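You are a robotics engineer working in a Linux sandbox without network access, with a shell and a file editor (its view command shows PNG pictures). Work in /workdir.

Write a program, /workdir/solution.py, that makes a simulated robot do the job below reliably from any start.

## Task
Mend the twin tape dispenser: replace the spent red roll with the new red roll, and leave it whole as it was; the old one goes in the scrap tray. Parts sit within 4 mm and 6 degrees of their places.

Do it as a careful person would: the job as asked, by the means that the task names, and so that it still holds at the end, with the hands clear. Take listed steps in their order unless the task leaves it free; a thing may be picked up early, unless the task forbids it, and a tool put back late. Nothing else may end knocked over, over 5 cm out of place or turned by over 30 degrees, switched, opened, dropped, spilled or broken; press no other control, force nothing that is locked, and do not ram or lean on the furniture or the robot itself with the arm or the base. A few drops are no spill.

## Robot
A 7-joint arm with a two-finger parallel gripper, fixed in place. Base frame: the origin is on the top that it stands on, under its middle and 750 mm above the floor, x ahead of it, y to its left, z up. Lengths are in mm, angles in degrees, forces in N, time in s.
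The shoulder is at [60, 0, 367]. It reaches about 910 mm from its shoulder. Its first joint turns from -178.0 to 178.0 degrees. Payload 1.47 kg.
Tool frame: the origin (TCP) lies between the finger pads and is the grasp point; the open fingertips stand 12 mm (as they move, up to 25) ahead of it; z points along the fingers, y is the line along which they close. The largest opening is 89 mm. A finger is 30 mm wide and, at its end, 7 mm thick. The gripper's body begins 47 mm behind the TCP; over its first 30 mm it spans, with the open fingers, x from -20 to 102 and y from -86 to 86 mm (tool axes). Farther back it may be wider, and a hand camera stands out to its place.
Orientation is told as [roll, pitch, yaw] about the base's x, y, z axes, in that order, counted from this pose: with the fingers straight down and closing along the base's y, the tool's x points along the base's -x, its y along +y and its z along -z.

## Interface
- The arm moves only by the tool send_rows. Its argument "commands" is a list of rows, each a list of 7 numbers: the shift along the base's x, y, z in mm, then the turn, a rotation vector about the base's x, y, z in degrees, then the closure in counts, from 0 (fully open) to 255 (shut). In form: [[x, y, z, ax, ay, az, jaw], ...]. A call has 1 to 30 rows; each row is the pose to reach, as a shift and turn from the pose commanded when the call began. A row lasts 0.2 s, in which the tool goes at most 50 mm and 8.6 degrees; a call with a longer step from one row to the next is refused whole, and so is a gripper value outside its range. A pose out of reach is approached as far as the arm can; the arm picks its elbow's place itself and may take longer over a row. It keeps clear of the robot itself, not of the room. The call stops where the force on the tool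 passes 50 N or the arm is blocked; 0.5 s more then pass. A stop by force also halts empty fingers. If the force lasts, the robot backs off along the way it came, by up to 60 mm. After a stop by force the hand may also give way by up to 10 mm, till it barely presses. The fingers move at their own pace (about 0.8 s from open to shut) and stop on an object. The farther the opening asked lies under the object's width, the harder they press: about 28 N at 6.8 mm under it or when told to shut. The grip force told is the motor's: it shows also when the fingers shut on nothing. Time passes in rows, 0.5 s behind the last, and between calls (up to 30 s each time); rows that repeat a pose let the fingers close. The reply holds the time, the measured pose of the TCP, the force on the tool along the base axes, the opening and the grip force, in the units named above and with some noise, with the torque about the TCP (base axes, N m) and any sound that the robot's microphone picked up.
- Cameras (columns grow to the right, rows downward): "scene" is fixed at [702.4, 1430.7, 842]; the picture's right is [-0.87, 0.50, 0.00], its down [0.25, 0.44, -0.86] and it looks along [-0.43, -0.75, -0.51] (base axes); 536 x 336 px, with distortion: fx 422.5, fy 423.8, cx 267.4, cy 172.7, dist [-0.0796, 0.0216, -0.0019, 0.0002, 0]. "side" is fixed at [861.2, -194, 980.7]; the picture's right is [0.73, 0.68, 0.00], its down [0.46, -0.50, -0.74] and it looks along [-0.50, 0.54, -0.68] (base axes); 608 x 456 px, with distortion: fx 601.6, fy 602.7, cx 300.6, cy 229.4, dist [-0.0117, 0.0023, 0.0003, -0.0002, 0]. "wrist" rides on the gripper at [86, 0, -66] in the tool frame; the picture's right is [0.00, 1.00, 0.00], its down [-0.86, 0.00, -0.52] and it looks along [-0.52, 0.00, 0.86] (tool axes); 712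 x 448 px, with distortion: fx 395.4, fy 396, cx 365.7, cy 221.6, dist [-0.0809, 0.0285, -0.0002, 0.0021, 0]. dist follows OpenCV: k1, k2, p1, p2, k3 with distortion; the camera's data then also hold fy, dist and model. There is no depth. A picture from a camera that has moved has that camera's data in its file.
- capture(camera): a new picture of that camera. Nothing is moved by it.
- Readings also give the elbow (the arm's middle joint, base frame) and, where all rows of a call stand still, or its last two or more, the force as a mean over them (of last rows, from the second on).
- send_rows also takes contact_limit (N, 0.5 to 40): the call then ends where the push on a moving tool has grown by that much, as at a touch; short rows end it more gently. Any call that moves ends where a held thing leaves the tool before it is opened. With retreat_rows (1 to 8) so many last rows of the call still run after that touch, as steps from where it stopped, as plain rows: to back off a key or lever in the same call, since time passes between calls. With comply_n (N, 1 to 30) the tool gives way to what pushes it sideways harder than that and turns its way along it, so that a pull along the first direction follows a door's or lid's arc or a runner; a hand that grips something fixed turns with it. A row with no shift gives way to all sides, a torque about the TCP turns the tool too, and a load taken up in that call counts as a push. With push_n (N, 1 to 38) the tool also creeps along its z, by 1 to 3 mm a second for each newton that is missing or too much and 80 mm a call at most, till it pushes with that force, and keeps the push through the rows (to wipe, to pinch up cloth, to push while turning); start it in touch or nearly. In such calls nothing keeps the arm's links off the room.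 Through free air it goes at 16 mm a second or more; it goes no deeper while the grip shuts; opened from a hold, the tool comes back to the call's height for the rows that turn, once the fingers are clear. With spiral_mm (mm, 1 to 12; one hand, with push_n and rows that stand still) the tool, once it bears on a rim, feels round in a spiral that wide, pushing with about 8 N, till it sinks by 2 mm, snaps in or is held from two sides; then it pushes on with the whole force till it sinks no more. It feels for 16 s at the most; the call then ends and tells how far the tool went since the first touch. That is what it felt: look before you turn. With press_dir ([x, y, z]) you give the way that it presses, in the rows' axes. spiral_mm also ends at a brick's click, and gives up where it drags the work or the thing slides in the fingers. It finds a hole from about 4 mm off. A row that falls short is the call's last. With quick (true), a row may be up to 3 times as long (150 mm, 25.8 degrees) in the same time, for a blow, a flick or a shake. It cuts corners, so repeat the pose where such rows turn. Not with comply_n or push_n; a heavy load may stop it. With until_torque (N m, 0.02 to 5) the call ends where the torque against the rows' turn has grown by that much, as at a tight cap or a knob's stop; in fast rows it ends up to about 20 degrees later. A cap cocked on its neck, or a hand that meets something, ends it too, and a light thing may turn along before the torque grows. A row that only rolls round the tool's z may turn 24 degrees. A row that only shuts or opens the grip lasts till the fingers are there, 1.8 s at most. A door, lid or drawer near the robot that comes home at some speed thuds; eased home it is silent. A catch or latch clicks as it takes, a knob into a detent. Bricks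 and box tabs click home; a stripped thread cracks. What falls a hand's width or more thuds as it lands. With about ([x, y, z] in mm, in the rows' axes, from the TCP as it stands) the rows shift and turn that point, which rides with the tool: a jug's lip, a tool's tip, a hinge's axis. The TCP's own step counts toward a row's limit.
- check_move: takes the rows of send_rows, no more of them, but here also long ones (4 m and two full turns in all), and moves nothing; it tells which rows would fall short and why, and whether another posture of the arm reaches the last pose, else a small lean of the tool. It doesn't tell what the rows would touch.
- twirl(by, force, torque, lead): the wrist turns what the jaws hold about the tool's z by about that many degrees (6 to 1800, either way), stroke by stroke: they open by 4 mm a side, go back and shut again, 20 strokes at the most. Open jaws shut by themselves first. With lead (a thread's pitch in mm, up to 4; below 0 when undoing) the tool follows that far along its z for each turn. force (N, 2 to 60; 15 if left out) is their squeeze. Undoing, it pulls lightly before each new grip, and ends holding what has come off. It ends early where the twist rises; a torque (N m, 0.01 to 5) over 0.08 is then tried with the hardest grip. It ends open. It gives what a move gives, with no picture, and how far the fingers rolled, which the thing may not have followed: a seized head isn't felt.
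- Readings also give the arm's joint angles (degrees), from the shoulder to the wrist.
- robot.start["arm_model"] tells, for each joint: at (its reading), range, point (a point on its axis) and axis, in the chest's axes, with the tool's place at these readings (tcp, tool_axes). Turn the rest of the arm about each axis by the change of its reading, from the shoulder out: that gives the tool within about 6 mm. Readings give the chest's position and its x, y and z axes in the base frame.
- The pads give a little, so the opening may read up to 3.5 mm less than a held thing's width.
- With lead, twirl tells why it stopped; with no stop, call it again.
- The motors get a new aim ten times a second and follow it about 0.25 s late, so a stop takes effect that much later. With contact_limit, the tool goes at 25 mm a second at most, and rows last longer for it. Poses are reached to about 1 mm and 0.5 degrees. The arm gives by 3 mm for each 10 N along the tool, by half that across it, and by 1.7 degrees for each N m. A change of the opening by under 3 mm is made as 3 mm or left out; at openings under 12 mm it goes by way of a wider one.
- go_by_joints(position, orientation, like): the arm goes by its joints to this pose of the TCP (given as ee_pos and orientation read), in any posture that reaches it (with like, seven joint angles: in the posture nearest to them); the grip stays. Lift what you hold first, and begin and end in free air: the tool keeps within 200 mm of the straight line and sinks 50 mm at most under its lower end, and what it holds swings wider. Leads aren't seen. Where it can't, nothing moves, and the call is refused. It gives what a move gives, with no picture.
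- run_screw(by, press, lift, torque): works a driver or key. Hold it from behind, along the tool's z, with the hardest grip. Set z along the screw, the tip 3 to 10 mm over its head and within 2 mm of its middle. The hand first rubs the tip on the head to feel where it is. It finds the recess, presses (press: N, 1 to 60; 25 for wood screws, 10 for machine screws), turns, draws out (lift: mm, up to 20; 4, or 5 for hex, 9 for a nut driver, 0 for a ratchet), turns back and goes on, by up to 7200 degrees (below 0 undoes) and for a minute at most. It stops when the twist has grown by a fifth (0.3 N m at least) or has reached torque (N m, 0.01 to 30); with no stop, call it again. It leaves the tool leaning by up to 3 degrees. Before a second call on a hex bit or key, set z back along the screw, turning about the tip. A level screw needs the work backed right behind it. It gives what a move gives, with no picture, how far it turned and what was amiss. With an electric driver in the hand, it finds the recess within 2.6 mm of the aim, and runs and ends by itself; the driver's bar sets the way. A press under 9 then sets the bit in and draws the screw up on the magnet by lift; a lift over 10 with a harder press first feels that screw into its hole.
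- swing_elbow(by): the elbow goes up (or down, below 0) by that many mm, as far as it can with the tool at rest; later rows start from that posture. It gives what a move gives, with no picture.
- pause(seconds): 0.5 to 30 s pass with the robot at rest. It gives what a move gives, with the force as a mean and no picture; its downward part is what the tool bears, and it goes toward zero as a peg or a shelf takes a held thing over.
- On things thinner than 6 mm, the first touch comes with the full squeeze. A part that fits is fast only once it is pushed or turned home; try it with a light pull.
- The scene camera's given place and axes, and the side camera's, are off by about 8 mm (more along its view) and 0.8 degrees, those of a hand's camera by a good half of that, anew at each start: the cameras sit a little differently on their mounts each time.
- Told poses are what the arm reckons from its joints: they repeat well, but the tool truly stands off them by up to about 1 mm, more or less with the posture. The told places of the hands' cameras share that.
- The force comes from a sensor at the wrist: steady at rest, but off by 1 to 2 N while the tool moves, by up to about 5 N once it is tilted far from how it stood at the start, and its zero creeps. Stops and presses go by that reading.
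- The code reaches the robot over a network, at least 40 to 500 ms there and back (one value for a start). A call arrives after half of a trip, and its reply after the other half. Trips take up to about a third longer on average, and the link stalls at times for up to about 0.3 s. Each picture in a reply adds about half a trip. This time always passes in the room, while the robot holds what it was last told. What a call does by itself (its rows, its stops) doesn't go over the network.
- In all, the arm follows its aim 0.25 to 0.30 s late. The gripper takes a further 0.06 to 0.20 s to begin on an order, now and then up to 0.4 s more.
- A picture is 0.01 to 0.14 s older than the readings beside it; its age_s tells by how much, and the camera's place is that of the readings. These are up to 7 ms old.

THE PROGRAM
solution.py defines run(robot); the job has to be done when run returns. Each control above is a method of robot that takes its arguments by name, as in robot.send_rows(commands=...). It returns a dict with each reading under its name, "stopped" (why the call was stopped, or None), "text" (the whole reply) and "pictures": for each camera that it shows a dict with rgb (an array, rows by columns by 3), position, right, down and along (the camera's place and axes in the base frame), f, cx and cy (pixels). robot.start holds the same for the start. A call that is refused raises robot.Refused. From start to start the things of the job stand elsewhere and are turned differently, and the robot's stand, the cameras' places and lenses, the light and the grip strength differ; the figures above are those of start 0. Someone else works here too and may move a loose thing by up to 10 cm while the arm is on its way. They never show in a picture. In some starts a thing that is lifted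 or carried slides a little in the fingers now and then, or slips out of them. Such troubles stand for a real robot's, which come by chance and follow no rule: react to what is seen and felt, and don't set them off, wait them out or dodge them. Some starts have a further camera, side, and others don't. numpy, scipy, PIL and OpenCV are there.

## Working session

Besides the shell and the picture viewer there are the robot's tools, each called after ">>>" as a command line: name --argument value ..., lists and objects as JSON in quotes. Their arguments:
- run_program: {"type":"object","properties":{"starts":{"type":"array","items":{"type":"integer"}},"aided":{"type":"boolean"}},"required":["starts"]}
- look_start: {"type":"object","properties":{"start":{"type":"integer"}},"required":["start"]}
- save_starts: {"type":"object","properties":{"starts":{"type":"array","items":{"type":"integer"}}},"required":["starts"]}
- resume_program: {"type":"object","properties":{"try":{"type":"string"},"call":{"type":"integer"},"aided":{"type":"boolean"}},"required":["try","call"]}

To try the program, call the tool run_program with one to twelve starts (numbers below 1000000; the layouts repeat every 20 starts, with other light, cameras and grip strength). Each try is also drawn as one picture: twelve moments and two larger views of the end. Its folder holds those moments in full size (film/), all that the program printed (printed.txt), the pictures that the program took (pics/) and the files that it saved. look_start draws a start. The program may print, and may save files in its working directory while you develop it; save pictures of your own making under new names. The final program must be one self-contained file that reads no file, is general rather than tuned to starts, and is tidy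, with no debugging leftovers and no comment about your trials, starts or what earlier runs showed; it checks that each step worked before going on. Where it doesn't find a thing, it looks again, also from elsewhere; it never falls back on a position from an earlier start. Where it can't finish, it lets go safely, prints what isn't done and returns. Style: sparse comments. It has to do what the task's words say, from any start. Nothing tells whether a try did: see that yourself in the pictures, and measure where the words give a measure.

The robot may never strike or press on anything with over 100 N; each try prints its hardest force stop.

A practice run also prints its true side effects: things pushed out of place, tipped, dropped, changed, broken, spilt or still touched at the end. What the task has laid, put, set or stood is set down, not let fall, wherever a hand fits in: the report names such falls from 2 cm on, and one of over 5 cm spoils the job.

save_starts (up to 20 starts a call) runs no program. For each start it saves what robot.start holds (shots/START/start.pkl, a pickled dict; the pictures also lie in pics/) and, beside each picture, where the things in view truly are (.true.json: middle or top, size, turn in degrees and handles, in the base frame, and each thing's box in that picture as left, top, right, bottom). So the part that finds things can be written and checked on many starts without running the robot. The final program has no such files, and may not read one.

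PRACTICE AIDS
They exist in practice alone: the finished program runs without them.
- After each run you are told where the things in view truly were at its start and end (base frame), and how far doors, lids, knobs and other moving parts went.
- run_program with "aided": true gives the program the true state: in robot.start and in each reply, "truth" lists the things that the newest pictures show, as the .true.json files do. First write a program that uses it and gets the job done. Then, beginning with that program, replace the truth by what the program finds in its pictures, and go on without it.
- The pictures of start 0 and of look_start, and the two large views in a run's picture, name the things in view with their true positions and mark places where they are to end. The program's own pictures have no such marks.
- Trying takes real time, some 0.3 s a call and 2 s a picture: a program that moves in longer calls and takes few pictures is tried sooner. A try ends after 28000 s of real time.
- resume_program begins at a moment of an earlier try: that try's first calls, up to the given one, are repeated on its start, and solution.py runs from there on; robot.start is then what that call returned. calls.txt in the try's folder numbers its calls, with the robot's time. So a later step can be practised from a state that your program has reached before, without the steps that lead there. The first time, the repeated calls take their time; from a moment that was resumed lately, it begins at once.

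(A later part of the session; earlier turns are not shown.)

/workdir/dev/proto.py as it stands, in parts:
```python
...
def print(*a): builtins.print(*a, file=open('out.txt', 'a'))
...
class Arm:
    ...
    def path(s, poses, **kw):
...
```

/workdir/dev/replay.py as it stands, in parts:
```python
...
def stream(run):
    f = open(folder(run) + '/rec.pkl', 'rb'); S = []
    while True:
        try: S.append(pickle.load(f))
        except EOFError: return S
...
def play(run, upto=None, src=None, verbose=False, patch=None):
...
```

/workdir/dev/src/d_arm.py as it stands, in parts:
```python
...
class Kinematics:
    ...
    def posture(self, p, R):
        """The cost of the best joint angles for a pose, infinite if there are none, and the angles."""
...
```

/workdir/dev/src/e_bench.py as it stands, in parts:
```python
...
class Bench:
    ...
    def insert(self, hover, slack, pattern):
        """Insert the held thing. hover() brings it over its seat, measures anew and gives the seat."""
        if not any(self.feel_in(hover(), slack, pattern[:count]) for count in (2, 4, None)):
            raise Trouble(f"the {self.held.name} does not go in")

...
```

```bash
cd /workdir && cp -r runs/045_start228 dev/data/ 2>/dev/null; ls runs/045_start228; python3 dev/sum.py 045 | tail -40; cat dev/debug.py
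```

```text
calls.txt
film
film.png
out.txt
pics
printed.txt
rec.pkl
solution.py
  refit_hoo  99 194.1 choose False
  refit_hoo  107 215.2 drag_clear False
  refit_hoo !! TROUBLE 107 215.2 there is no room to take the hood ['refit_hood', 'take']
  refit_hoo  114 227.3 choose False
  refit_hoo  122 248.1 drag_clear False
  refit_hoo !! TROUBLE 122 248.1 there is no room to take the hood ['refit_hood', 'take']
  refit_hoo  129 260.6 choose False
  refit_hoo  136 276.9 drag_clear False
  refit_hoo !! TROUBLE 136 276.9 there is no room to take the hood ['refit_hood', 'take']
== 045_start203
== 045_start206
== 045_start215
  survey_be  23 33.7 spot True 0.88/1 new roll at [ 27.5 121.3 9.6] rise -90 err [ 2.5 4.1 -8.4] tilt 19
  survey_be  27 38.8 spot True 0.95/2 new roll at [ 24.7 118. 17.5] rise -71 err [-0.2 0.8 -0.5] tilt 19
  fit_spool  120 208.2 spot True 0.89/2 new roll at [ 27.5 117. 17.5] rise -71 err [-0.3 0.9 -0.5] tilt 19
== 045_start216
  refit_hoo  284 503.5 check_hold [ 0. -0. 25.7] hood at [ -0.2 20.2 162.8] rise 90 err [-0.9 0.1 0.5] tilt 0 [0.6, 0.6, 0.6] SLID [0. 0. 7.6]
  refit_hoo  289 516.5 feel True short [-0.1 -0.6 4.6] f [ 0.1 -0.1 0.3]
== 045_start228
  survey_be  22 28.1 spot True 0.90/1 new roll at [-96.8 124.9 9.6] rise 90 err [ 0.6 2.4 -7.4] tilt 16
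  survey_be  26 32.2 spot True 0.92/2 new roll at [-96.8 122.1 16.4] rise 74 err [ 0.6 -0.5 -0.6] tilt 16
  fit_spool  114 169.9 spot True 0.91/2 new roll at [-94.9 122.5 16.5] rise 74 err [ 0.8 -0.5 -0.5] tilt 16
  seat_roll  181 265.6 ["out of reach, approached as far as the arm can: row 1 (row 1: the arm would meet the robot's body; short by 5.0 mm and 0.0 degrees"] [0.0, 1.2, -0.4]
  seat_roll !! TROUBLE 181 265.6 a pose is out of reach ['seat_roll', 'bring_to_stand', 'stand_in_tray', 'put_in_tray', 'lower_onto', '_travel2', 'travel', 'move', 'halt']
  seat_roll  182 267.4 ["out of reach, approached as far as the arm can: row 3 (row 3: the arm would meet the robot's body; short by 7.0 mm and 0.0 degrees"] [0.2, 1.3, -0.1]
  seat_roll  183 268.2 ["out of reach, approached as far as the arm can: row 1 (row 1: the arm would meet the robot's body; short by 7.0 mm and 0.0 degrees"] [0.3, 1.2, -0.3]
  seat_roll  184 269.1 ["out of reach, approached as far as the arm can: row 1 (row 1: the arm would meet the robot's body; short by 7.0 mm and 0.0 degrees"] [0.2, 1.3, -0.3]
  seat_roll  185 269.9 ["out of reach, approached as far as the arm can: row 1 (row 1: the arm would meet the robot's body; short by 7.0 mm and 0.0 degrees"] [0.1, 1.2, -0.3]
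  seat_roll  186 270.7 ["out of reach, approached as far as the arm can: row 1 (row 1: the arm would meet the robot's body; short by 7.0 mm and 0.0 degrees"] [0.1, 1.2, -0.4]
  seat_roll  187 271.5 ["out of reach, approached as far as the arm can: row 1 (row 1: the arm would meet the robot's body; short by 7.0 mm and 0.0 degrees"] [0.2, 1.2, -0.2]
  seat_roll  188 272.4 ["out of reach, approached as far as the arm can: row 1 (row 1: the arm would meet the robot's body; short by 7.0 mm and 0.0 degrees"] [0.1, 1.1, -0.3]
  recover  189 273.2 ["out of reach, approached as far as the arm can: row 1 (row 1: the arm would meet the robot's body; short by 7.0 mm and 0.0 degrees"] [0.1, 1.0, -0.2]
  recover !! TROUBLE 189 273.2 a pose is out of reach ['recover', 'shift', 'move', 'halt']
  recover  190 274.0 ["out of reach, approached as far as the arm can: row 1 (row 1: the arm would meet the robot's body; short by 7.0 mm and 0.0 degrees"] [0.1, 1.2, -0.3]
  recover  191 274.8 ["out of reach, approached as far as the arm can: row 1 (row 1: the arm would meet the robot's body; short by 7.0 mm and 0.0 degrees"] [0.2, 1.1, -0.3]
  recover  192 275.6 ["out of reach, approached as far as the arm can: row 1 (row 1: the arm would meet the robot's body; short by 7.0 mm and 0.0 degrees"] [0.2, 1.2, -0.3]
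  recover  193 276.4 ["out of reach, approached as far as the arm can: row 1 (row 1: the arm would meet the robot's body; short by 7.0 mm and 0.0 degrees"] [0.3, 1.2, -0.4]
  recover  194 277.3 ["out of reach, approached as far as the arm can: row 1 (row 1: the arm would meet the robot's body; short by 7.0 mm and 0.0 degrees"] [0.1, 1.2, -0.4]
  recover  195 278.1 ["out of reach, approached as far as the arm can: row 1 (row 1: the arm would meet the robot's body; short by 7.0 mm and 0.0 degrees"] [0.2, 1.2, -0.4]
  recover  196 278.9 ["out of reach, approached as far as the arm can: row 1 (row 1: the arm would meet the robot's body; short by 7.0 mm and 0.0 degrees"] [0.2, 1.1, -0.4]


# ==== dev wrapper
import pickle as _pk, time as _time, zlib as _zl, traceback as _tb
_OUT = open('out.txt', 'w') if not globals().get('REPLAY') else None
def log(*a):
    if _OUT: print(*a, file=_OUT, flush=True)
    elif globals().get('VERBOSE'): print(*a)
np.set_printoptions(precision=1, suppress=True, linewidth=200)
_C = 'free_spool fit_spool seat_roll scrap_spent_roll refit_hood'
_H = 'park_clip free_spool fit_spool seat_roll refit_clip scrap_spent_roll'
FAULTS = {164: (3, 20, (0, 0, 30), _C), 165: (3, 20, (-10, 25, 0), _C), 166: (3, 20, (10, -25, 0), _C), 167: (3, 20, (25, 10, 0), _C), 168: (2, 40, (12, 0, 0), _C),
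          169: (1, 40, None, _H), 170: (2, 20, None, _H), 171: (3, 20, (35, 0, 0), _C), 172: (2, 40, None, _C), 173: (3, 20, (0, -35, 0), _C)}
_N = 'free_spool fit_spool seat_roll scrap_spent_roll'
SHIFTS = {174: (85, -15, 0)}
FAULTS.update({k: (99, 0, None, _H) for k in SHIFTS})
class _Rec:
    def __init__(s, robot):
        s.r = robot; s.start = robot.start; s.Refused = robot.Refused; s.n = 0; s.t = 0; s.truth = {}; s.takes = 0; s.true_at = []
        import os, re; where = globals().get('REPLAY_DIR') or os.getcwd(); m = re.search(r'start(\d+)', where); log('cwd', where)
        s.fault = FAULTS.get(int(m.group(1))) if m else None
        s.shifts = SHIFTS.get(int(m.group(1))) if m else None
        s.skip = s.fault[3].split() if s.fault and len(s.fault) > 3 else []
        s.f = open('rec.pkl', 'wb') if _OUT else None; s.keep('start', {}, robot.start)
    def keep(s, name, kw, r):
        if s.f:
            d = dict(r); d['pictures'] = {c: {**{k: v for k, v in p.items() if k != 'rgb'}, 'crc': _zl.crc32(np.ascontiguousarray(p['rgb']).tobytes())} for c, p in (r.get('pictures') or {}).items()} if name in ('start', 'capture') else {}
            _pk.dump((name, kw, d), s.f); s.f.flush()
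        s.t = r.get('time_s', s.t)
        if name in ('start', 'capture'):
            T = {}
            for t in r.get('truth') or []:
                if 'centre' in t: T.setdefault(t['name'], []).append(t)
            s.truth = T
        ex = [l[:130] for l in r['text'].split('\n') if l.startswith(('heard', 'out of', 'stopped')) and 'changed by as much' not in l]
        if ex: log('      ', s.n, s.t, ex, r.get('ft_force'))
    def __getattr__(s, name):
        def call(**kw):
            s.n += 1
            try: r = getattr(s.r, name)(**kw)
            except s.Refused as e:
                if s.f: _pk.dump((name, kw, str(e)), s.f)
                raise
            s.keep(name, kw, r)
            if name == 'send_rows' and s.fault and JOB.held and s.takes == s.fault[0] and r['ee_pos'][2] - s.take_z > s.fault[1]:
                spin = s.fault[2] if len(s.fault) > 2 else None
                s.fault = None; log('!! INJECTED DROP', s.n, JOB.held.name, r['ee_pos'][2] - s.take_z)
                if spin: s.send_rows(commands=[[0, 0, 0, *map(float, JOB.dispenser.R @ spin * k / 6), 255] for k in range(1, 7)])
                s.send_rows(commands=[[0] * 6 + [int(255 * (1 - (r['grip_width'] + 5) / FULL_OPENING))]])
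                r = s.send_rows(commands=[[0] * 6 + [255]])
            return r
        return call
_NAMES = {'dispenser': ('twin tape dispenser', 37), 'hood': ('dust hood', -27.3), 'clip': ('spool clip', 0), 'spent roll': ('spent red roll', 0), 'new roll': ('red roll', 0), 'spool': ('ribbed spool', 0), 'tray': ('scrap tray', 24)}
def _err(job, t):
    if t is None or t.p is None: return ''
    n, dz = _NAMES[t.name]; c = t.at(0, 0, dz); T = job.robot.truth.get(n)
    s = '%s at %s rise %.0f' % (t.name, (t.p - job.dispenser.p) @ job.dispenser.R, elevation(t.axis))
    if T:
        k = min(T, key=lambda k: np.linalg.norm(c - k['centre'])); s += ' err %s tilt %s' % ((c - k['centre']) @ job.dispenser.R, k['tilt'])
    return s
def _wrap(cls, name, after):
    f = getattr(cls, name)
    def g(s, *a, **k):
        r = f(s, *a, **k); m = after(s, r, *a)
        if m: log('  ', s.robot.n, s.robot.t, name, m)
        return r
    g.__name__ = name; setattr(cls, name, g)
_wrap(Bench, 'spot', lambda s, r, t, v: '%s %.2f/%d %s' % (bool(r), r, len(v), _err(s, t)))
_wrap(Bench, 'check_dispenser', lambda s, r, v: '%s %s %s' % (r, _err(s, s.dispenser)[-35:], _Q[-1:]))
_wrap(Bench, 'calibrate', lambda s, r: '%s %s %s' % (s.mount, _err(s, s.dispenser), _Q[-1:]))
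_wrap(Bench, 'measure_tray', lambda s, r: '%s %s' % (_err(s, s.tray), _Q[-1:]))
_wrap(Bench, 'check_hold', lambda s, r, *a: (s.others(), '%s %s %s' % (s.in_hand.p, _err(s, s.held), _Q[-3:]))[1])
_wrap(Bench, 'choose', lambda s, r, t, g: 'az %.0f lean %.0f then %s' % (wrap(bearing(r.R[:, 1]) + 90 - s.yaw), elevation(r.R[:, 0]), None if r.then is None else np.array(r.then) if np.ndim(r.then) < 2 else (round(wrap(bearing(r.then[:, 1]) + 90 - s.yaw)), round(elevation(r.then[:, 0])), r.width)) if r else 'False')
_wrap(Bench, 'drag_clear', lambda s, r, t: 'False')
_wrap(Job, 'find_spool', lambda s, r: 'spot True %s %s' % (_err(s, s.spool), _Q[-2:]))
_wrap(Bench, 'take', lambda s, r, t, g: '%s %s w %s %s' % (s.in_hand.p, _err(s, t), s.arm.width, _Q[-1:]))
_wrap(Arm, 'feel', lambda s, r, p, *a: '%s short %s f %s' % (r, s.pos - p, s.force) if r else '')
_wrap(Arm, 'press', lambda s, r, *a: (JOB.others(), '%s %s' % (r, _err(JOB, JOB.held).split(' err')[0]))[1])
_wrap(Arm, 'shut_on', lambda s, r, w: r and (setattr(s.robot, 'takes', s.robot.takes + 1), setattr(s.robot, 'take_z', s.pos[2])) and '')
_park = Job.park
def _park2(s, spots, R, play):
    t = s.held; _park(s, spots, R, play)
    if s.robot.shifts and t is s.hood and not s.robot.true_at:
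        s.robot.true_at = [(t, t.p, t.R)]; R = s.aim(0, 30); p = t.at(0, 0, 7.6) - R @ [-15, 0, 25]; d = s.frame.R @ s.robot.shifts
        s.arm.open(0); s.travel(p + UP * 25, R); s.arm.feel(p - UP * 5); s.arm.shift(-UP); s.arm.shift(d, step=2); s.arm.shift(UP * 30); t.p = t.p + d
        s.look(); log('!! SHIFTED', _err(s, t))
Job.park = _park2
_travel = Bench.travel
def _travel2(s, p, R, *a):
    _route = s.route; seen = []
    s.route = lambda *a: (r := _route(*a), r and seen.append((round(r[0][2]), round(r[1][2]))))[0]
    try: _travel(s, p, R, *a)
    finally: s.__dict__.pop('route', None)
    if s.held and not a: log('   carry', s.held.name, seen, round(p[2]))
Bench.travel = _travel2
_Q = []; _fit = fit
def fit(*a, **k):
    r = _fit(*a, **k); _Q.append(round(float(r[1]), 2)); return r
_attempt = attempt
def attempt(job, step):
    global JOB; JOB = job
    if step.__name__ in job.robot.skip: return None
    for t, p, R in getattr(job.robot, 'true_at', []) if job.robot.shifts else []:
        if step.__name__ == 'refit_' + t.name: t.p, t.R = p, R
    log(step.__name__.upper(), job.robot.n, job.robot.t)
    def logged():
        try: step()
        except (Trouble, job.robot.Refused) as e:
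            log('!! TROUBLE', job.robot.n, job.robot.t, e, [f.name for f in _tb.extract_tb(e.__traceback__) if f.name not in ('g', 'logged')]); raise
    logged.__name__ = step.__name__
    return _attempt(job, logged)
_run = run
def run(robot):
    t0 = _time.process_time(); _run(_Rec(robot)); log('cpu', _time.process_time() - t0)
```

```bash
cd /workdir && cat dev/src/b_shapes.py; cat dev/replay.py
```

```text
# ---------------------------------------------------------------- shapes

RED, ORANGE, YELLOW, GREEN, BLUE, BLACK, PLAIN, UNKNOWN = range(8)
Solid = namedtuple("Solid", "colour lo hi round sharp")


def block(colour, x, y, z, sharp=True):
    lo, hi = np.sort(np.array([x, y, z], float), axis=1).T
    return Solid(colour, lo, hi, False, sharp)


def disc(colour, radius, z, sharp=True):
    return block(colour, (-radius, radius), (-radius, radius), z, sharp)._replace(round=True)


def roll_shape(colour, radius):
    return [disc(colour, radius, (-9.5, 9.5)), disc(PLAIN, 16.6, (-9.55, 9.55))]


def lane_marks(colour, x):
    return [block(colour, (x - 13, x + 13), (-37.9, -28.9), (46.8, 47)),
            block(PLAIN, (x - 14, x + 14), (-59.4, -50.4), (54, 59)),
            block(colour, (x - 14, x + 14), (-60.5, -59.4), (28, 48), False)]


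def finger_shape(opening):
    tip, w = fingertip(opening), opening / 2
    tiers = [((-0.5, 9), (-14, 0.5)), ((-0.5, 16), (-34, -14)), ((-3, 40), (-75, -34))]
    return [block(UNKNOWN, (-16, 16), side * (w + np.array(y)), tip + np.array(z), False)
            for y, z in tiers for side in (-1, 1)]


def both_sides(colour, x, y, z, sharp=True):
    return [block(colour, side * np.array(x), y, z, sharp) for side in (-1, 1)]


NEW_ROLL, SPENT_ROLL, GREEN_ROLL = roll_shape(RED, 26.9), roll_shape(RED, 18.4), roll_shape(GREEN, 27)
SPOOL = [disc(BLACK, 15, (9.5, 15)), disc(BLACK, 12.5, (-8, 9.5)), disc(BLACK, 2.3, (-24, 24))]
CLIP = ([block(ORANGE, (-24.5, 24.5), (-8.9, 8.9), (10.2, 17.2))]
        + both_sides(ORANGE, (18, 24.5), (-8.9, 8.9), (-9.3, 10.2))
        + both_sides(ORANGE, (18.5, 24), (-2.4, 2.4), (-16, -9.3)))
HOOD = [block(BLUE, (-4.8, 4.8), (-15.4, 15.4), (-7.6, 7.6)),
        block(PLAIN, (-66, 66), (-35, 35), (-62.3, -7.6), False)]
TRAY = ([block(YELLOW, (-48, 48), (-68, 68), (10, 14), False)]
        + both_sides(YELLOW, (47, 49), (-69, 69), (10, 36), False)
        + both_sides(YELLOW, (47, 50), (-58, 58), (34, 37))
        + [block(YELLOW, (-49, 49), (side * 67, side * 69), (10, 36), False) for side in (-1, 1)]
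        + [block(YELLOW, (-38, 38), (side * 67, side * 70), (34, 37)) for side in (-1, 1)])
DISPENSER = ([block(BLUE, (-62, 62), y, (10, top), False)
              for y, top in (((-59.3, -49), 58.8), ((-49, -26), 46.7), ((-26, 53), 20), ((53, 62), 56))]
             + [block(BLUE, x, y, (20, top), False) for x in ((-62, -48), (-14, 14), (48, 62))
                for y, top in (((-26, -6), 52), ((-6, 53), 63))]
             + lane_marks(RED, -31) + lane_marks(GREEN, 31))
DISPENSER_SHUT = DISPENSER[:2] + DISPENSER[-6:] + both_sides(ORANGE, (6.5, 55.5), (11, 29), (84, 91))
GROUND = [block(PLAIN, (-900, 900), (-900, 900), (-90, 0)), block(PLAIN, (-180, 220), (-75, 115), (0, 10))]
LEAFLET_ROOM = [block(PLAIN, (20, 600), (0, 150), (0, 300))]
ROBOT_STAND = [block(PLAIN, (-130, 135), (-175, 210), (0, 87)), block(PLAIN, (-130, 130), (-70, 70), (0, 420))]

# Places in the bench frame.
TRAY_PLACE = np.array([162.0, 10.0, 0.0])
AXLE_SEAT, CLIP_SEAT, HANDLE_SEAT = (-31, 20, 54), (-31, 20, 74), (0, 20.7, 104.3)
OVER_WELL = (-35, 23, 73.5)
HOOD_SPOTS, CLIP_SPOTS = [(298, 98), (298, 75)], [(300, -12), (300, -45)]
TRAY_FRONT, TRAY_MIDDLE, TRAY_BACK = -23, -12, 38
BOARD_TOP, TRAY_FLOOR, WELL_RIM = 10, 14, 64


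def cloud(shape, pitch=6):
    """Points all over a shape's surface."""
    parts = []
    for solid in shape:
        ticks = [np.linspace(a, b, 2 + int((b - a) / pitch)) for a, b in zip(solid.lo, solid.hi)]
        q = np.stack(np.meshgrid(*ticks), axis=-1).reshape(-1, 3)
        q = q[((q == solid.lo) | (q == solid.hi)).any(axis=1)]
        if solid.round:
            q[:, :2] *= solid.hi[0] / np.maximum(np.hypot(q[:, :1], q[:, 1:2]), solid.hi[0])
        parts.append(q)
    return np.vstack(parts)


def hand_cloud(opening):
    body = [block(UNKNOWN, (20, 104), (-46, 46), (-90, -47)), block(UNKNOWN, (-48, 48), (-55, 55), (-250, -77))]
    return np.vstack([cloud(finger_shape(opening)), cloud(body, 14)])


class Thing:
    """A shape at a pose."""

    def __init__(self, name, shape, p=None, R=None):
        self.name, self.shape, self.p = name, shape, p
        self.R = np.eye(3) if R is None else R

    def moved(self, p, R=None):
        return Thing(self.name, self.shape, p, self.R if R is None else R)

    def at(self, x, y, z):
        return self.p + self.R @ [x, y, z]

    @property
    def axis(self):
        return self.R[:, 2]

    @property
    def radius(self):
        return max(np.linalg.norm(np.maximum(-s.lo, s.hi)[int(s.round):]) for s in self.shape if s.sharp)

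    @property
    def bottom(self):
        return self.p[2] + (cloud(self.shape) @ self.R[2]).min()

    def squared(self):
        """The thing set exactly on the face or rim that is lowest."""
        up = self.R[2]
        sides = [*np.eye(3), *-np.eye(3)] + [unit(up * [1, 1, 0])] * self.shape[0].round
        side = max(sides, key=up.dot)
        pivot = unit(np.cross(self.R @ side, UP))
        return self.moved(self.p, turn(pivot * (90 - elevation(self.R @ side))) @ self.R)

    def gap(self, points):
        """The least distance of some points from the thing; below 0 inside it."""
        q = (points - self.p) @ self.R
        least = np.inf
        for solid in self.shape:
            out = np.maximum(solid.lo - q, q - solid.hi)
            if solid.round:
                out = np.c_[np.hypot(q[:, 0], q[:, 1]) - solid.hi[0], out[:, 2]]
            least = min(least, (np.linalg.norm(np.maximum(out, 0), axis=1) + np.minimum(out.max(axis=1), 0)).min())
        return least


def pierce(shape, o, d):
    """Where rays (components on the first axis) first meet a shape: distance and solid's index."""
    depth = np.full(np.broadcast(o[0], d[0]).shape, np.inf, np.float32)
    index = np.full(depth.shape, -1)
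    d = np.where(np.abs(d) < 1e-6, 1e-6, d)
    for k, solid in enumerate(shape):
        near, far = 0.0, np.inf
        for i in (2,) if solid.round else (0, 1, 2):
            a, b = (solid.lo[i] - o[i]) / d[i], (solid.hi[i] - o[i]) / d[i]
            near, far = np.maximum(near, np.minimum(a, b)), np.minimum(far, np.maximum(a, b))
        if solid.round:
            a, b = d[0] ** 2 + d[1] ** 2, o[0] * d[0] + o[1] * d[1]
            root = np.sqrt(np.maximum(b * b - a * (o[0] ** 2 + o[1] ** 2 - solid.hi[0] ** 2), 0))
            near, far = np.maximum(near, (-b - root) / a), np.minimum(far, (root - b) / a)
        hit = (near < far) & (near < depth)
        depth, index = np.where(hit, near, depth), np.where(hit, k, index)
    return depth, index


def cast(things, origin, rays):
    """Distance and colour of what rays meet first; the colour is -1 where they meet nothing."""
    depth, colour = np.full(len(rays), np.inf), np.full(len(rays), -1)
    for thing in things:
        d, index = pierce(thing.shape, ((origin - thing.p) @ thing.R)[:, None], (rays @ thing.R).T)
        colour = np.where(d < depth, np.array([s.colour for s in thing.shape])[index], colour)
        depth = np.minimum(depth, d)
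    return depth, colour


def outline(solid, eye):
    """Points and tangents along a solid's edges, as seen from a point in its own axes."""
    lo, hi = solid.lo, solid.hi
    lines, points, tangents = [], [], []
    if solid.round:
        r = hi[0]
        angles = np.linspace(0, 2 * np.pi, int(4 * r), endpoint=False)
        ring = np.c_[np.cos(angles), np.sin(angles), 0 * angles]
        points += [ring * r + UP * z for z in (lo[2], hi[2])]
        tangents += [np.cross(UP, ring)] * 2
        spread = np.arccos(min(1, r / max(np.hypot(*eye[:2]), 1e-6)))
        for a in np.radians(bearing(eye)) + np.array([-spread, spread]):
            lines.append((np.array([r * np.cos(a), r * np.sin(a), lo[2]]), 2))
    else:
        for i in range(3):
            for corner in ((0, 0), (0, 1), (1, 0), (1, 1)):
                lines.append((np.where(np.insert(corner, i, 0), hi, lo), i))
    for start, i in lines:
        length = hi[i] - lo[i] - 3
        if length > 0:
            steps = 1.5 + length * (np.arange(n := int(length / 1.5) + 1) + 0.5) / n
            points.append(start + np.outer(steps, np.eye(3)[i]))
            tangents.append(np.tile(np.eye(3)[i], (n, 1)))
    return np.vstack(points), np.vstack(tangents)


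"""replay: R = play('027_start106', upto=None, src=None) -> globals dict of the program; stops at call `upto` or where calls diverge."""
import pickle, zlib, glob, os, sys, numpy as np, io, contextlib
from PIL import Image
class Stop(BaseException): pass
class Refused(Exception): pass
def folder(run):
    for base in ('dev/data', 'runs'):
        g = sorted(glob.glob('/workdir/%s/%s*' % (base, run)))
        if g: return g[0]
def stream(run):
    f = open(folder(run) + '/rec.pkl', 'rb'); S = []
    while True:
        try: S.append(pickle.load(f))
        except EOFError: return S
def pics(run):
    D = {}
    for p in sorted(glob.glob(folder(run) + '/pics/*.png')):
        D[zlib.crc32(np.ascontiguousarray(np.array(Image.open(p).convert('RGB'))).tobytes())] = p
    return D
class Robot:
    Refused = Refused
    def __init__(s, run, upto=None, strict=True):
        s.S, s.D, s.i, s.upto, s.strict = stream(run), pics(run), 0, upto, strict
        s.start = s.fill(s.S[0][2])
    def fill(s, d):
        d = dict(d); d['pictures'] = {c: {**p, 'rgb': np.array(Image.open(s.D[p['crc']]).convert('RGB')), 'file': s.D[p['crc']]} for c, p in d['pictures'].items()}
        return d
    def __getattr__(s, name):
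        def call(**kw):
            s.i += 1
            if s.i >= len(s.S) or s.upto is not None and s.i > s.upto: raise Stop('end %d' % s.i)
            n, k, d = s.S[s.i]
            if n != name: raise Stop('diverged at %d: %s vs recorded %s' % (s.i, name, n))
            if isinstance(d, str): raise Refused(d)
            return s.fill(d)
        return call
def play(run, upto=None, src=None, verbose=False, patch=None):
    G = {'REPLAY': True, 'VERBOSE': verbose, '__name__': 'sol', 'REPLAY_DIR': folder(run)}
    src = src or folder(run) + '/solution.py'
    exec(compile(open(src).read(), src, 'exec'), G)
    if patch: patch(G)
    try:
        with contextlib.redirect_stdout(sys.stdout if verbose else io.StringIO()): G['run'](Robot(run, upto))
    except Stop as e:
        G['STOP'] = e; print('stop:', e)
        tb = e.__traceback__; G['FRAMES'] = F = {}
        while tb: F[tb.tb_frame.f_code.co_name] = tb.tb_frame.f_locals; tb = tb.tb_next
    return G
def calls(run, a, b):
    for i, (n, k, d) in enumerate(stream(run)):
        if a <= i <= b:
            if isinstance(d, str): print(i, n, 'REFUSED', d[:200]); continue
            c = k.get('commands'); arg = '%d rows -> %s %s' % (len(c), np.round(c[-1], 1), {x: y for x, y in k.items() if x != 'commands'}) if c else {x: (np.round(y).tolist() if isinstance(y, list) else y) for x, y in k.items()}
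            print(i, n, arg, '|', d.get('time_s'), d.get('ee_pos'), d.get('ft_force'), d.get('grip_width'), (d.get('stopped') or '')[:60], [l[:200] for l in d['text'].split('\n') if l.startswith(('heard', 'out of'))] or '')
if __name__ == '__main__':
    np.set_printoptions(precision=1, suppress=True, linewidth=200)
    calls(sys.argv[1], int(sys.argv[2]), int(sys.argv[3]))
```

```bash
cd /workdir && grep -n "SEAT_ROLL" -A14 runs/045_start228/out.txt | head -40; python3 dev/replay.py 045_start228 166 183; python3 - <<'E'
import sys; sys.path.insert(0,'dev')
from replay import *
S=stream('045_start228')
for i in range(172,183):
    print(i,S[i][0],S[i][2]['joint angles'],S[i][2]['elbow'],S[i][2]['ee_pos'],S[i][2]['orientation'])
print(S[181][2]['text'])
print(S[0][2]['arm_model'])
E
```

```text
60:SEAT_ROLL 166 242.9
61-   170 245.4 spot True 0.97/2 new roll at [-35.3  22.7  73.1] rise 89 err [ 0.1  0.1 -0.9] tilt 0
62-   171 245.4 choose az 50 lean 57 then [  0.  -33.6]
63-   179 262.6 take [-9.6 -0.  16.3] new roll at [-35.2  22.5  73.1] rise 89 err [ 0.1 -0.1 -0.9] tilt 0 w 53.6 [0.96]
64-       181 265.6 ["out of reach, approached as far as the arm can: row 1 (row 1: the arm would meet the robot's body; short by 5.0 mm and 0.0 degrees"] [0.0, 1.2, -0.4]
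65-!! TROUBLE 181 265.6 a pose is out of reach ['seat_roll', 'bring_to_stand', 'stand_in_tray', 'put_in_tray', 'lower_onto', '_travel2', 'travel', 'move', 'halt']
66-       182 267.4 ["out of reach, approached as far as the arm can: row 3 (row 3: the arm would meet the robot's body; short by 7.0 mm and 0.0 degrees"] [0.2, 1.3, -0.1]
67-       183 268.2 ["out of reach, approached as far as the arm can: row 1 (row 1: the arm would meet the robot's body; short by 7.0 mm and 0.0 degrees"] [0.3, 1.2, -0.3]
68-       184 269.1 ["out of reach, approached as far as the arm can: row 1 (row 1: the arm would meet the robot's body; short by 7.0 mm and 0.0 degrees"] [0.2, 1.3, -0.3]
69-       185 269.9 ["out of reach, approached as far as the arm can: row 1 (row 1: the arm would meet the robot's body; short by 7.0 mm and 0.0 degrees"] [0.1, 1.2, -0.3]
70-       186 270.7 ["out of reach, approached as far as the arm can: row 1 (row 1: the arm would meet the robot's body; short by 7.0 mm and 0.0 degrees"] [0.1, 1.2, -0.4]
71-       187 271.5 ["out of reach, approached as far as the arm can: row 1 (row 1: the arm would meet the robot's body; short by 7.0 mm and 0.0 degrees"] [0.2, 1.2, -0.2]
72-       188 272.4 ["out of reach, approached as far as the arm can: row 1 (row 1: the arm would meet the robot's body; short by 7.0 mm and 0.0 degrees"] [0.1, 1.1, -0.3]
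73-RECOVER 188 272.4
74-       189 273.2 ["out of reach, approached as far as the arm can: row 1 (row 1: the arm would meet the robot's body; short by 7.0 mm and 0.0 degrees"] [0.1, 1.0, -0.2]
166 send_rows 1 rows -> [  0.   0.  30.   0.   0.   0. 229.] {} | 242.9 [324.0, 22.9, 143.3] [-0.1, 0.5, 0.1] 8.7  
167 go_by_joints {'position': [340.0, 58.0, 189.0], 'orientation': [0.0, 0.0, -180.0], 'like': [12.0, -22.0, 0.0, 164.0, 0.0, 38.0, 11.0]} | 244.1 [340.4, 57.9, 189.2] [0.0, 1.1, 0.0] 8.7  
168 capture {'camera': 'wrist'} | None None None None  
169 go_by_joints {'position': [341.0, -12.0, 189.0], 'orientation': [0.0, 0.0, -180.0], 'like': [-2.0, -23.0, 0.0, 165.0, 0.0, 38.0, -3.0]} | 245.4 [340.5, -11.8, 188.3] [0.0, 0.8, 0.0] 8.7  
170 capture {'camera': 'wrist'} | None None None None  
171 check_move 2 rows -> [ -22.3   28.6 -102.9   25.1  -53.1   45.6  229. ] {} | None None None None  
172 send_rows 1 rows -> [ 0.  0.  0.  0.  0.  0. 72.] {} | 248.2 [340.4, -12.1, 188.1] [0.0, 0.8, -0.2] 63.6  
173 go_by_joints {'position': [324.0, -4.0, 164.0], 'orientation': [-31.0, 13.0, -154.0], 'like': [-22.0, -9.0, 0.0, 159.0, 38.0, 52.0, -81.0]} | 251.0 [324.7, -4.4, 163.8] [0.1, 0.9, 0.1] 63.6  
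174 go_by_joints {'position': [308.0, 4.0, 140.0], 'orientation': [0.0, 57.0, -130.0], 'like': [-41.0, -2.0, 0.0, 173.0, 82.0, 58.0, -169.0]} | 253.5 [308.2, 3.8, 139.4] [0.3, 1.2, 0.3] 63.6  
175 send_rows 4 rows -> [  0.   0. -20.   0.   0.   0.  72.] {'contact_limit': 5} | 254.9 [308.3, 4.2, 119.5] [0.4, 1.2, 0.4] 63.6  
176 capture {'camera': 'wrist'} | None None None None  
177 send_rows 1 rows -> [ 3.3  3.7  0.   0.   0.   0.  72. ] {} | 256.1 [310.9, 7.2, 119.6] [0.1, 1.1, -0.2] 63.6  
178 send_rows 11 rows -> [  7.7   9.1 -29.    0.    0.    0.   72. ] {'contact_limit': 3.5} | 260.8 [318.9, 16.3, 90.0] [0.2, 1.1, 0.3] 63.6  
179 send_rows 1 rows -> [  0.   0.   0.   0.   0.   0. 255.] {} | 262.6 [318.8, 16.1, 90.0] [0.2, 0.8, 0.5] 53.6  
180 send_rows 4 rows -> [  0.   0.  25.   0.   0.   0. 255.] {} | 264.0 [318.7, 16.1, 115.8] [0.2, 1.1, -0.6] 53.6  
181 send_rows 2 rows -> [  0.    0.   48.6   0.    0.    0.  255. ] {} | 265.6 [319.6, 16.7, 135.8] [0.0, 1.2, -0.4] 53.6  ["out of reach, approached as far as the arm can: row 1 (row 1: the arm would meet the robot's body; short by 5.0 mm and 0.0 degrees)"]
182 send_rows 4 rows -> [  0.   0.  30.   0.   0.   0. 255.] {} | 267.4 [318.6, 16.8, 150.1] [0.2, 1.3, -0.1] 53.6  ["out of reach, approached as far as the arm can: row 3 (row 3: the arm would meet the robot's body; short by 7.0 mm and 0.0 degrees)"]
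183 send_rows 4 rows -> [  0.   0.  30.   0.   0.   0. 255.] {} | 268.2 [318.7, 16.8, 150.1] [0.3, 1.2, -0.3] 53.6  ["out of reach, approached as far as the arm can: row 1 (row 1: the arm would meet the robot's body; short by 7.0 mm and 0.0 degrees)"]
172 send_rows [-2.1, -23.2, -0.4, 165.2, -0.3, 38.0, -2.6] [-7.2, 2.0, 657.1] [340.4, -12.1, 188.1] [0.1, 0.0, -179.6]
173 go_by_joints [-20.3, -8.4, -1.1, 158.9, 38.3, 52.3, -80.6] [67.8, -4.0, 665.0] [324.7, -4.4, 163.8] [-30.7, 13.3, -154.4]
174 go_by_joints [-33.3, -2.2, -8.0, 172.9, 82.5, 57.3, -168.6] [90.0, -27.7, 661.9] [308.2, 3.8, 139.4] [-0.4, 56.9, -130.4]
175 send_rows [-33.0, 5.4, -7.7, 170.5, 86.4, 57.8, -174.8] [123.0, -49.1, 654.1] [308.3, 4.2, 119.5] [-0.4, 56.9, -130.3]Traceback (most recent call last):
  File "<stdin>", line 5, in <module>
KeyError: 'joint angles'
```

View /workdir/runs/045_start228/film.png

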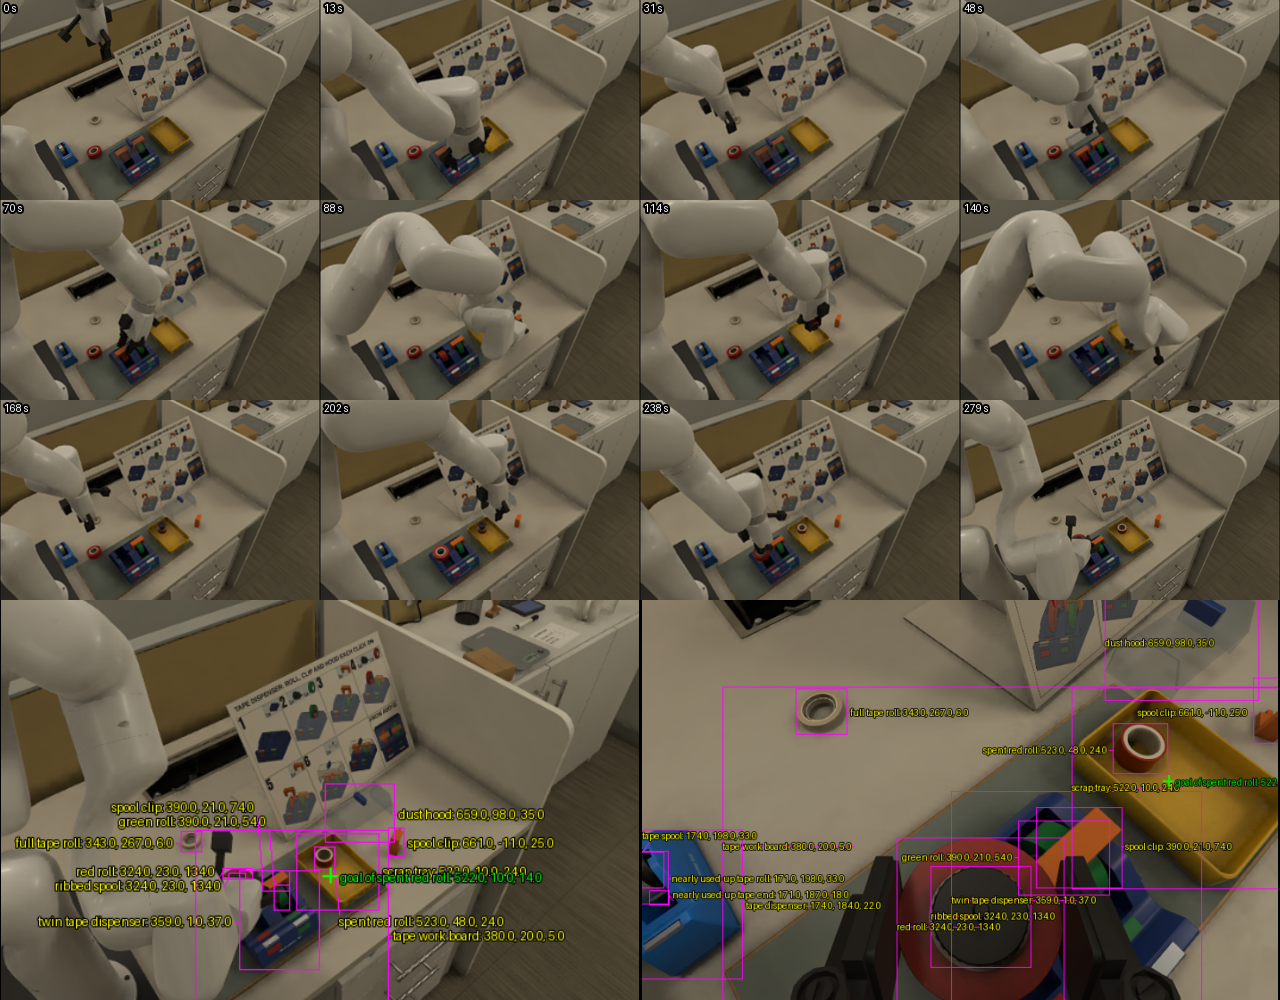

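```bash
cd /workdir && cat > /tmp/a.py <<'E'
import sys; sys.path.insert(0,'dev')
from replay import *
np.set_printoptions(precision=1, suppress=True, linewidth=200)
S=stream('045_start228')
for i in range(177,184):
    print(i,S[i][0],S[i][2]['joint angles'],S[i][2]['elbow'],S[i][2]['ee_pos'])
print(S[0][2]['arm_model'])
G=play('045_start228',170)
J=G['JOB']; F=G['FRAMES']; K=J.arm.kinematics
grips=F['take']['grips'](J.new)
rated=sorted(F['choose']['rated'],key=lambda g:g.cost)
for g in rated[:25]:
    c,q=K.posture(g.p,g.R); c2,q2=K.posture(g.p+[0,0,75],g.R)
    print(round(g.cost),round(G['wrap'](G['bearing'](g.R[:,1])+90-J.yaw)),round(G['elevation'](g.R[:,0])),np.array(g.then),round(c) if c<1e9 else c,q, c2, q2)
print(len(grips))
# all out of reach in all data
import glob,os
for d in sorted(set(os.path.basename(x) for x in glob.glob('runs/0[2-4]*')+glob.glob('dev/data/0*'))):
    try: S=stream(d)
    except Exception as e: continue
    mx=0
    for i,(n,k,r) in enumerate(S):
        if isinstance(r,dict) and 'joint angles' in r:
            mx=max(mx,r['joint angles'][3])
            if 'out of reach' in r['text'] and d!='045_start228': print(d,i,n,r['joint angles'],r['ee_pos'],[l[:150] for l in r['text'].split('\n') if 'out of reach' in l])
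    if mx>168: print(d,'max j4',mx)
E
python3 /tmp/a.py
```

```text
177 send_rows [-32.3, 5.4, -7.1, 170.5, 87.8, 57.6, -174.8] [123.0, -47.9, 654.1] [310.9, 7.2, 119.6]
178 send_rows [53.8, 66.1, -66.6, 170.3, 121.9, 118.2, -166.3] [262.0, 194.0, 467.0] [318.9, 16.3, 90.0]
179 send_rows [53.8, 66.1, -66.7, 170.4, 121.9, 118.2, -166.3] [261.9, 195.2, 467.1] [318.8, 16.1, 90.0]
180 send_rows [59.1, 65.1, -75.1, 172.8, 117.3, 118.3, -163.0] [242.8, 207.0, 478.0] [318.7, 16.1, 115.8]
181 send_rows [64.1, 65.9, -82.1, 174.7, 114.3, 119.2, -159.4] [225.2, 220.1, 480.0] [319.6, 16.7, 135.8]
182 send_rows [66.9, 41.4, -94.9, 174.4, 99.8, 96.0, -163.3] [183.0, 155.1, 589.9] [318.6, 16.8, 150.1]
183 send_rows [66.9, 41.4, -94.8, 174.4, 99.8, 96.0, -163.3] [183.1, 154.0, 589.9] [318.7, 16.8, 150.1]
{'at': [51.92, -12.61, -17.58, 125.69, -4.11, 66.37, -143.57], 'range': [[-175.0, 175.0], [-116.0, 118.0], [-175.0, 175.0], [-3.0, 181.0], [-175.0, 175.0], [-95.0, 178.0], [-175.0, 175.0]], 'point': [[60.0, 0.0, 0.0], [60.0, 0.0, 0.0], [20.5, -50.3, 286.0], [63.2, -21.7, 296.9], [344.0, 178.4, 230.6], [344.0, 178.4, 230.6], [405.3, 223.5, 133.7]], 'axis': [[0.0, 0.0, 1.0], [-0.7871, 0.6168, 0.0], [-0.1347, -0.1718, 0.9759], [-0.5685, 0.82, 0.066], [0.7377, 0.5436, -0.4003], [-0.5931, 0.8051, 0.0002], [0.0003, 0.0005, -1.0]], 'slides': [False, False, False, False, False, False, False], 'tcp': [405.3, 223.6, -16.1], 'tool_axes': [[-1.0, 0.0009, -0.0003], [0.0009, 1.0, 0.0005], [0.0003, 0.0005, -1.0]]}
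stop: end 171
69 50 57 [  0.  -33.6] 80 [-63.3  51.4   0.  159.1 -90.9 -50.3 -37.2] 71.19388000012884 [ -36.2  -12.6    0.   175.5   82.5   57.6 -159.7]
78 -40 57 [  0.  -33.3] 80 [ 73.4  51.5   0.  159.4  90.3 -50.4  37.7] 72.3678744202985 [ 46.1 -12.9   0.  175.8 -83.   57.4 159.6]
79 170 57 [  0.  -32.4] 45 [ -45.3   51.2   45.   116.7  -20.1   85.3 -150.7] 52.03742159118053 [ -44.1   36.6   45.   119.    -9.8   91.3 -156.8]
81 -175 57 [  0.  -32.4] 45 [ 48.3  51.7 -45.  114.9  26.   89.5 155. ] 69.76971093321572 [ 47.1  37.5 -45.  117.4  16.3  94.7 161.2]
90 -55 57 [  0.  -33.2] 106 [ 39.9  53.3  20.  147.4  98.2 -68.5  24.6] 29.953001460948713 [ 47.2  -4.3   0.  166.6 -68.1  62.2 160.4]
110 80 57 [  0.  -33.3] 66 [ -82.9   30.2   45.   155.    44.2   42.3 -160.2] 22.879121368234905 [ -35.     3.     0.   157.4   55.6   66.8 -160.7]
112 -85 57 [  0.  -32.8] 45 [ 90.1  35.  -45.  148.1 -25.3  47.5 151.2] 25.026891251358848 [ 41.3   8.8   0.  149.  -45.6  71.4 161.3]
124 155 57 [  0.  -32.6] 41 [ -38.    41.4   30.   120.8   -2.3   77.6 -157.9] 45 [ -51.5   34.4   45.   122.6   -2.7   86.4 -153.3]
140 65 57 [  0.  -33.4] 107 [-29.8  53.2 -20.  147.2 -98.6 -68.4 -24.3] 28.687885584551168 [ -37.1   -4.     0.   166.4   67.7   62.3 -160.4]
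141 -70 57 [  0. -33.] 67 [ 93.   30.1 -45.  155.2 -44.8  42.1 160.5] 22.861342439175587 [ 45.1   2.8   0.  157.7 -55.9  66.7 160.7]
150 -160 57 [  0.  -32.4] 45 [ 55.6  51.2 -45.  116.7  20.   85.2 150.6] 51.523108516668344 [ 54.3  36.6 -45.  119.1   9.7  91.2 156.6]
24
028_start106 max j4 177.0
031_start106 max j4 176.7
032_start106 max j4 177.0
032_start120 max j4 172.0
032_start123 max j4 170.3
034_start106 max j4 176.9
034_start123 max j4 170.0
034_start128 max j4 181.0
034_start133 max j4 179.5
036_start123 max j4 170.0
036_start128 180 send_rows [36.3, -57.5, -133.9, 178.6, -44.0, 9.1, -95.3] [305.3, 5.8, 119.6] ["out of reach, approached as far as the arm can: row 1 (row 1: the arm would meet the robot's body; short by 4.0 mm and 0.0 degrees)"]
036_start128 max j4 181.2
036_start133 max j4 179.4
037_start141 max j4 177.1
037_start142 max j4 176.8
039_start156 max j4 171.6
039_start159 max j4 178.2
039_start160 max j4 171.8
039_start161 max j4 176.6
039_start162 max j4 176.5
039_start163 max j4 170.0
040_start165 127 send_rows [67.5, 86.2, 3.4, 21.3, -3.6, 72.5, 23.9] [328.4, 670.3, 58.1] ['out of reach, approached as far as the arm can: row 10 (row 10: the arm is stretched; short by 4.0 mm and 0.0 degrees)']
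040_start166 max j4 171.1
040_start167 119 send_rows [68.1, 87.5, 0.6, 19.0, -0.6, 73.4, 23.3] [328.2, 670.5, 58.4] ['out of reach, approached as far as the arm can: row 7 (row 7: the arm is stretched; short by 4.0 mm and 0.0 degrees)']
040_start168 84 send_rows [-48.5, 2.0, 54.1, 163.4, 173.1, -15.6, -162.5] [208.8, 5.3, 102.5] ["out of reach, approached as far as the arm can: row 3 (row 3: the arm would meet the robot's body; short by 4.0 mm and 0.0 degrees)"]
040_start168 85 send_rows [-48.6, 2.2, 54.0, 163.3, 173.0, -15.7, -162.5] [208.8, 5.2, 102.3] ["out of reach, approached as far as the arm can: row 1 (row 1: the arm can't take that pose from this posture; short by 10.0 mm and 0.0 degrees)"]
040_start168 86 send_rows [-48.6, 2.2, 54.0, 163.3, 173.0, -15.7, -162.5] [208.7, 5.2, 102.4] ["out of reach, approached as far as the arm can: row 1 (row 1: the arm can't take that pose from this posture; short by 10.0 mm and 0.0 degrees)"]
040_start168 87 send_rows [-48.6, 2.2, 54.0, 163.3, 173.0, -15.7, -162.5] [208.7, 5.2, 102.3] ["out of reach, approached as far as the arm can: row 1 (row 1: the arm can't take that pose from this posture; short by 10.0 mm and 0.0 degrees)"]
040_start168 88 send_rows [-48.6, 2.2, 54.0, 163.3, 173.0, -15.7, -162.5] [208.7, 5.2, 102.4] ["out of reach, approached as far as the arm can: row 1 (row 1: the arm can't take that pose from this posture; short by 10.0 mm and 0.0 degrees)"]
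040_start168 89 send_rows [-48.6, 2.2, 54.0, 163.3, 173.0, -15.7, -162.5] [208.7, 5.2, 102.3] ["out of reach, approached as far as the arm can: row 1 (row 1: the arm can't take that pose from this posture; short by 10.0 mm and 0.0 degrees)"]
040_start168 90 send_rows [-48.6, 2.2, 54.0, 163.3, 173.0, -15.7, -162.5] [208.7, 5.2, 102.3] ["out of reach, approached as far as the arm can: row 1 (row 1: the arm can't take that pose from this posture; short by 10.0 mm and 0.0 degrees)"]
040_start168 91 send_rows [-48.6, 2.2, 54.0, 163.3, 173.0, -15.7, -162.5] [208.7, 5.2, 102.4] ["out of reach, approached as far as the arm can: row 1 (row 1: the arm can't take that pose from this posture; short by 10.0 mm and 0.0 degrees)"]
040_start168 92 send_rows [-48.6, 2.2, 54.0, 163.3, 173.0, -15.7, -162.5] [208.7, 5.2, 102.3] ["out of reach, approached as far as the arm can: row 1 (row 1: the arm can't take that pose from this posture; short by 10.0 mm and 0.0 degrees)"]
040_start168 93 send_rows [-48.6, 2.2, 54.0, 163.3, 173.0, -15.7, -162.5] [208.7, 5.2, 102.3] ["out of reach, approached as far as the arm can: row 1 (row 1: the arm can't take that pose from this posture; short by 10.0 mm and 0.0 degrees)"]
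040_start168 max j4 175.5
040_start179 max j4 171.9
041_start168 78 send_rows [-16.4, -83.1, 15.3, 181.0, 34.8, 58.8, 35.3] [309.7, 19.3, 292.5] ["out of reach, approached as far as the arm can: row 2 (row 2: the arm would meet the robot's body; short by 6.0 mm and 0.0 degrees)"]
041_start168 93 send_rows [-16.4, -82.9, 16.0, 180.9, 34.9, 58.8, 35.7] [309.7, 19.7, 292.2] ["out of reach, approached as far as the arm can: row 2 (row 2: the arm would meet the robot's body; short by 5.0 mm and 0.0 degrees)"]
041_start168 108 send_rows [-16.3, -83.6, 15.2, 181.1, 34.3, 59.1, 35.5] [308.6, 19.1, 293.1] ["out of reach, approached as far as the arm can: row 2 (row 2: the arm would meet the robot's body; short by 7.0 mm and 0.0 degrees)"]
041_start168 123 send_rows [-16.0, -83.1, 15.1, 181.0, 34.1, 58.6, 35.6] [309.5, 19.5, 293.2] ["out of reach, approached as far as the arm can: row 2 (row 2: the arm would meet the robot's body; short by 6.0 mm and 0.0 degrees)"]
041_start168 138 send_rows [-16.3, -83.1, 15.6, 181.0, 34.7, 58.8, 35.4] [309.3, 19.7, 292.1] ["out of reach, approached as far as the arm can: row 2 (row 2: the arm would meet the robot's body; short by 5.0 mm and 0.0 degrees)"]
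041_start168 max j4 181.2
041_start173 max j4 179.1
042_start168 max j4 175.3
043_start200 max j4 171.3
043_start208 max j4 175.8
043_start213 max j4 178.9
045_start206 max j4 172.1
045_start228 max j4 175.7
```

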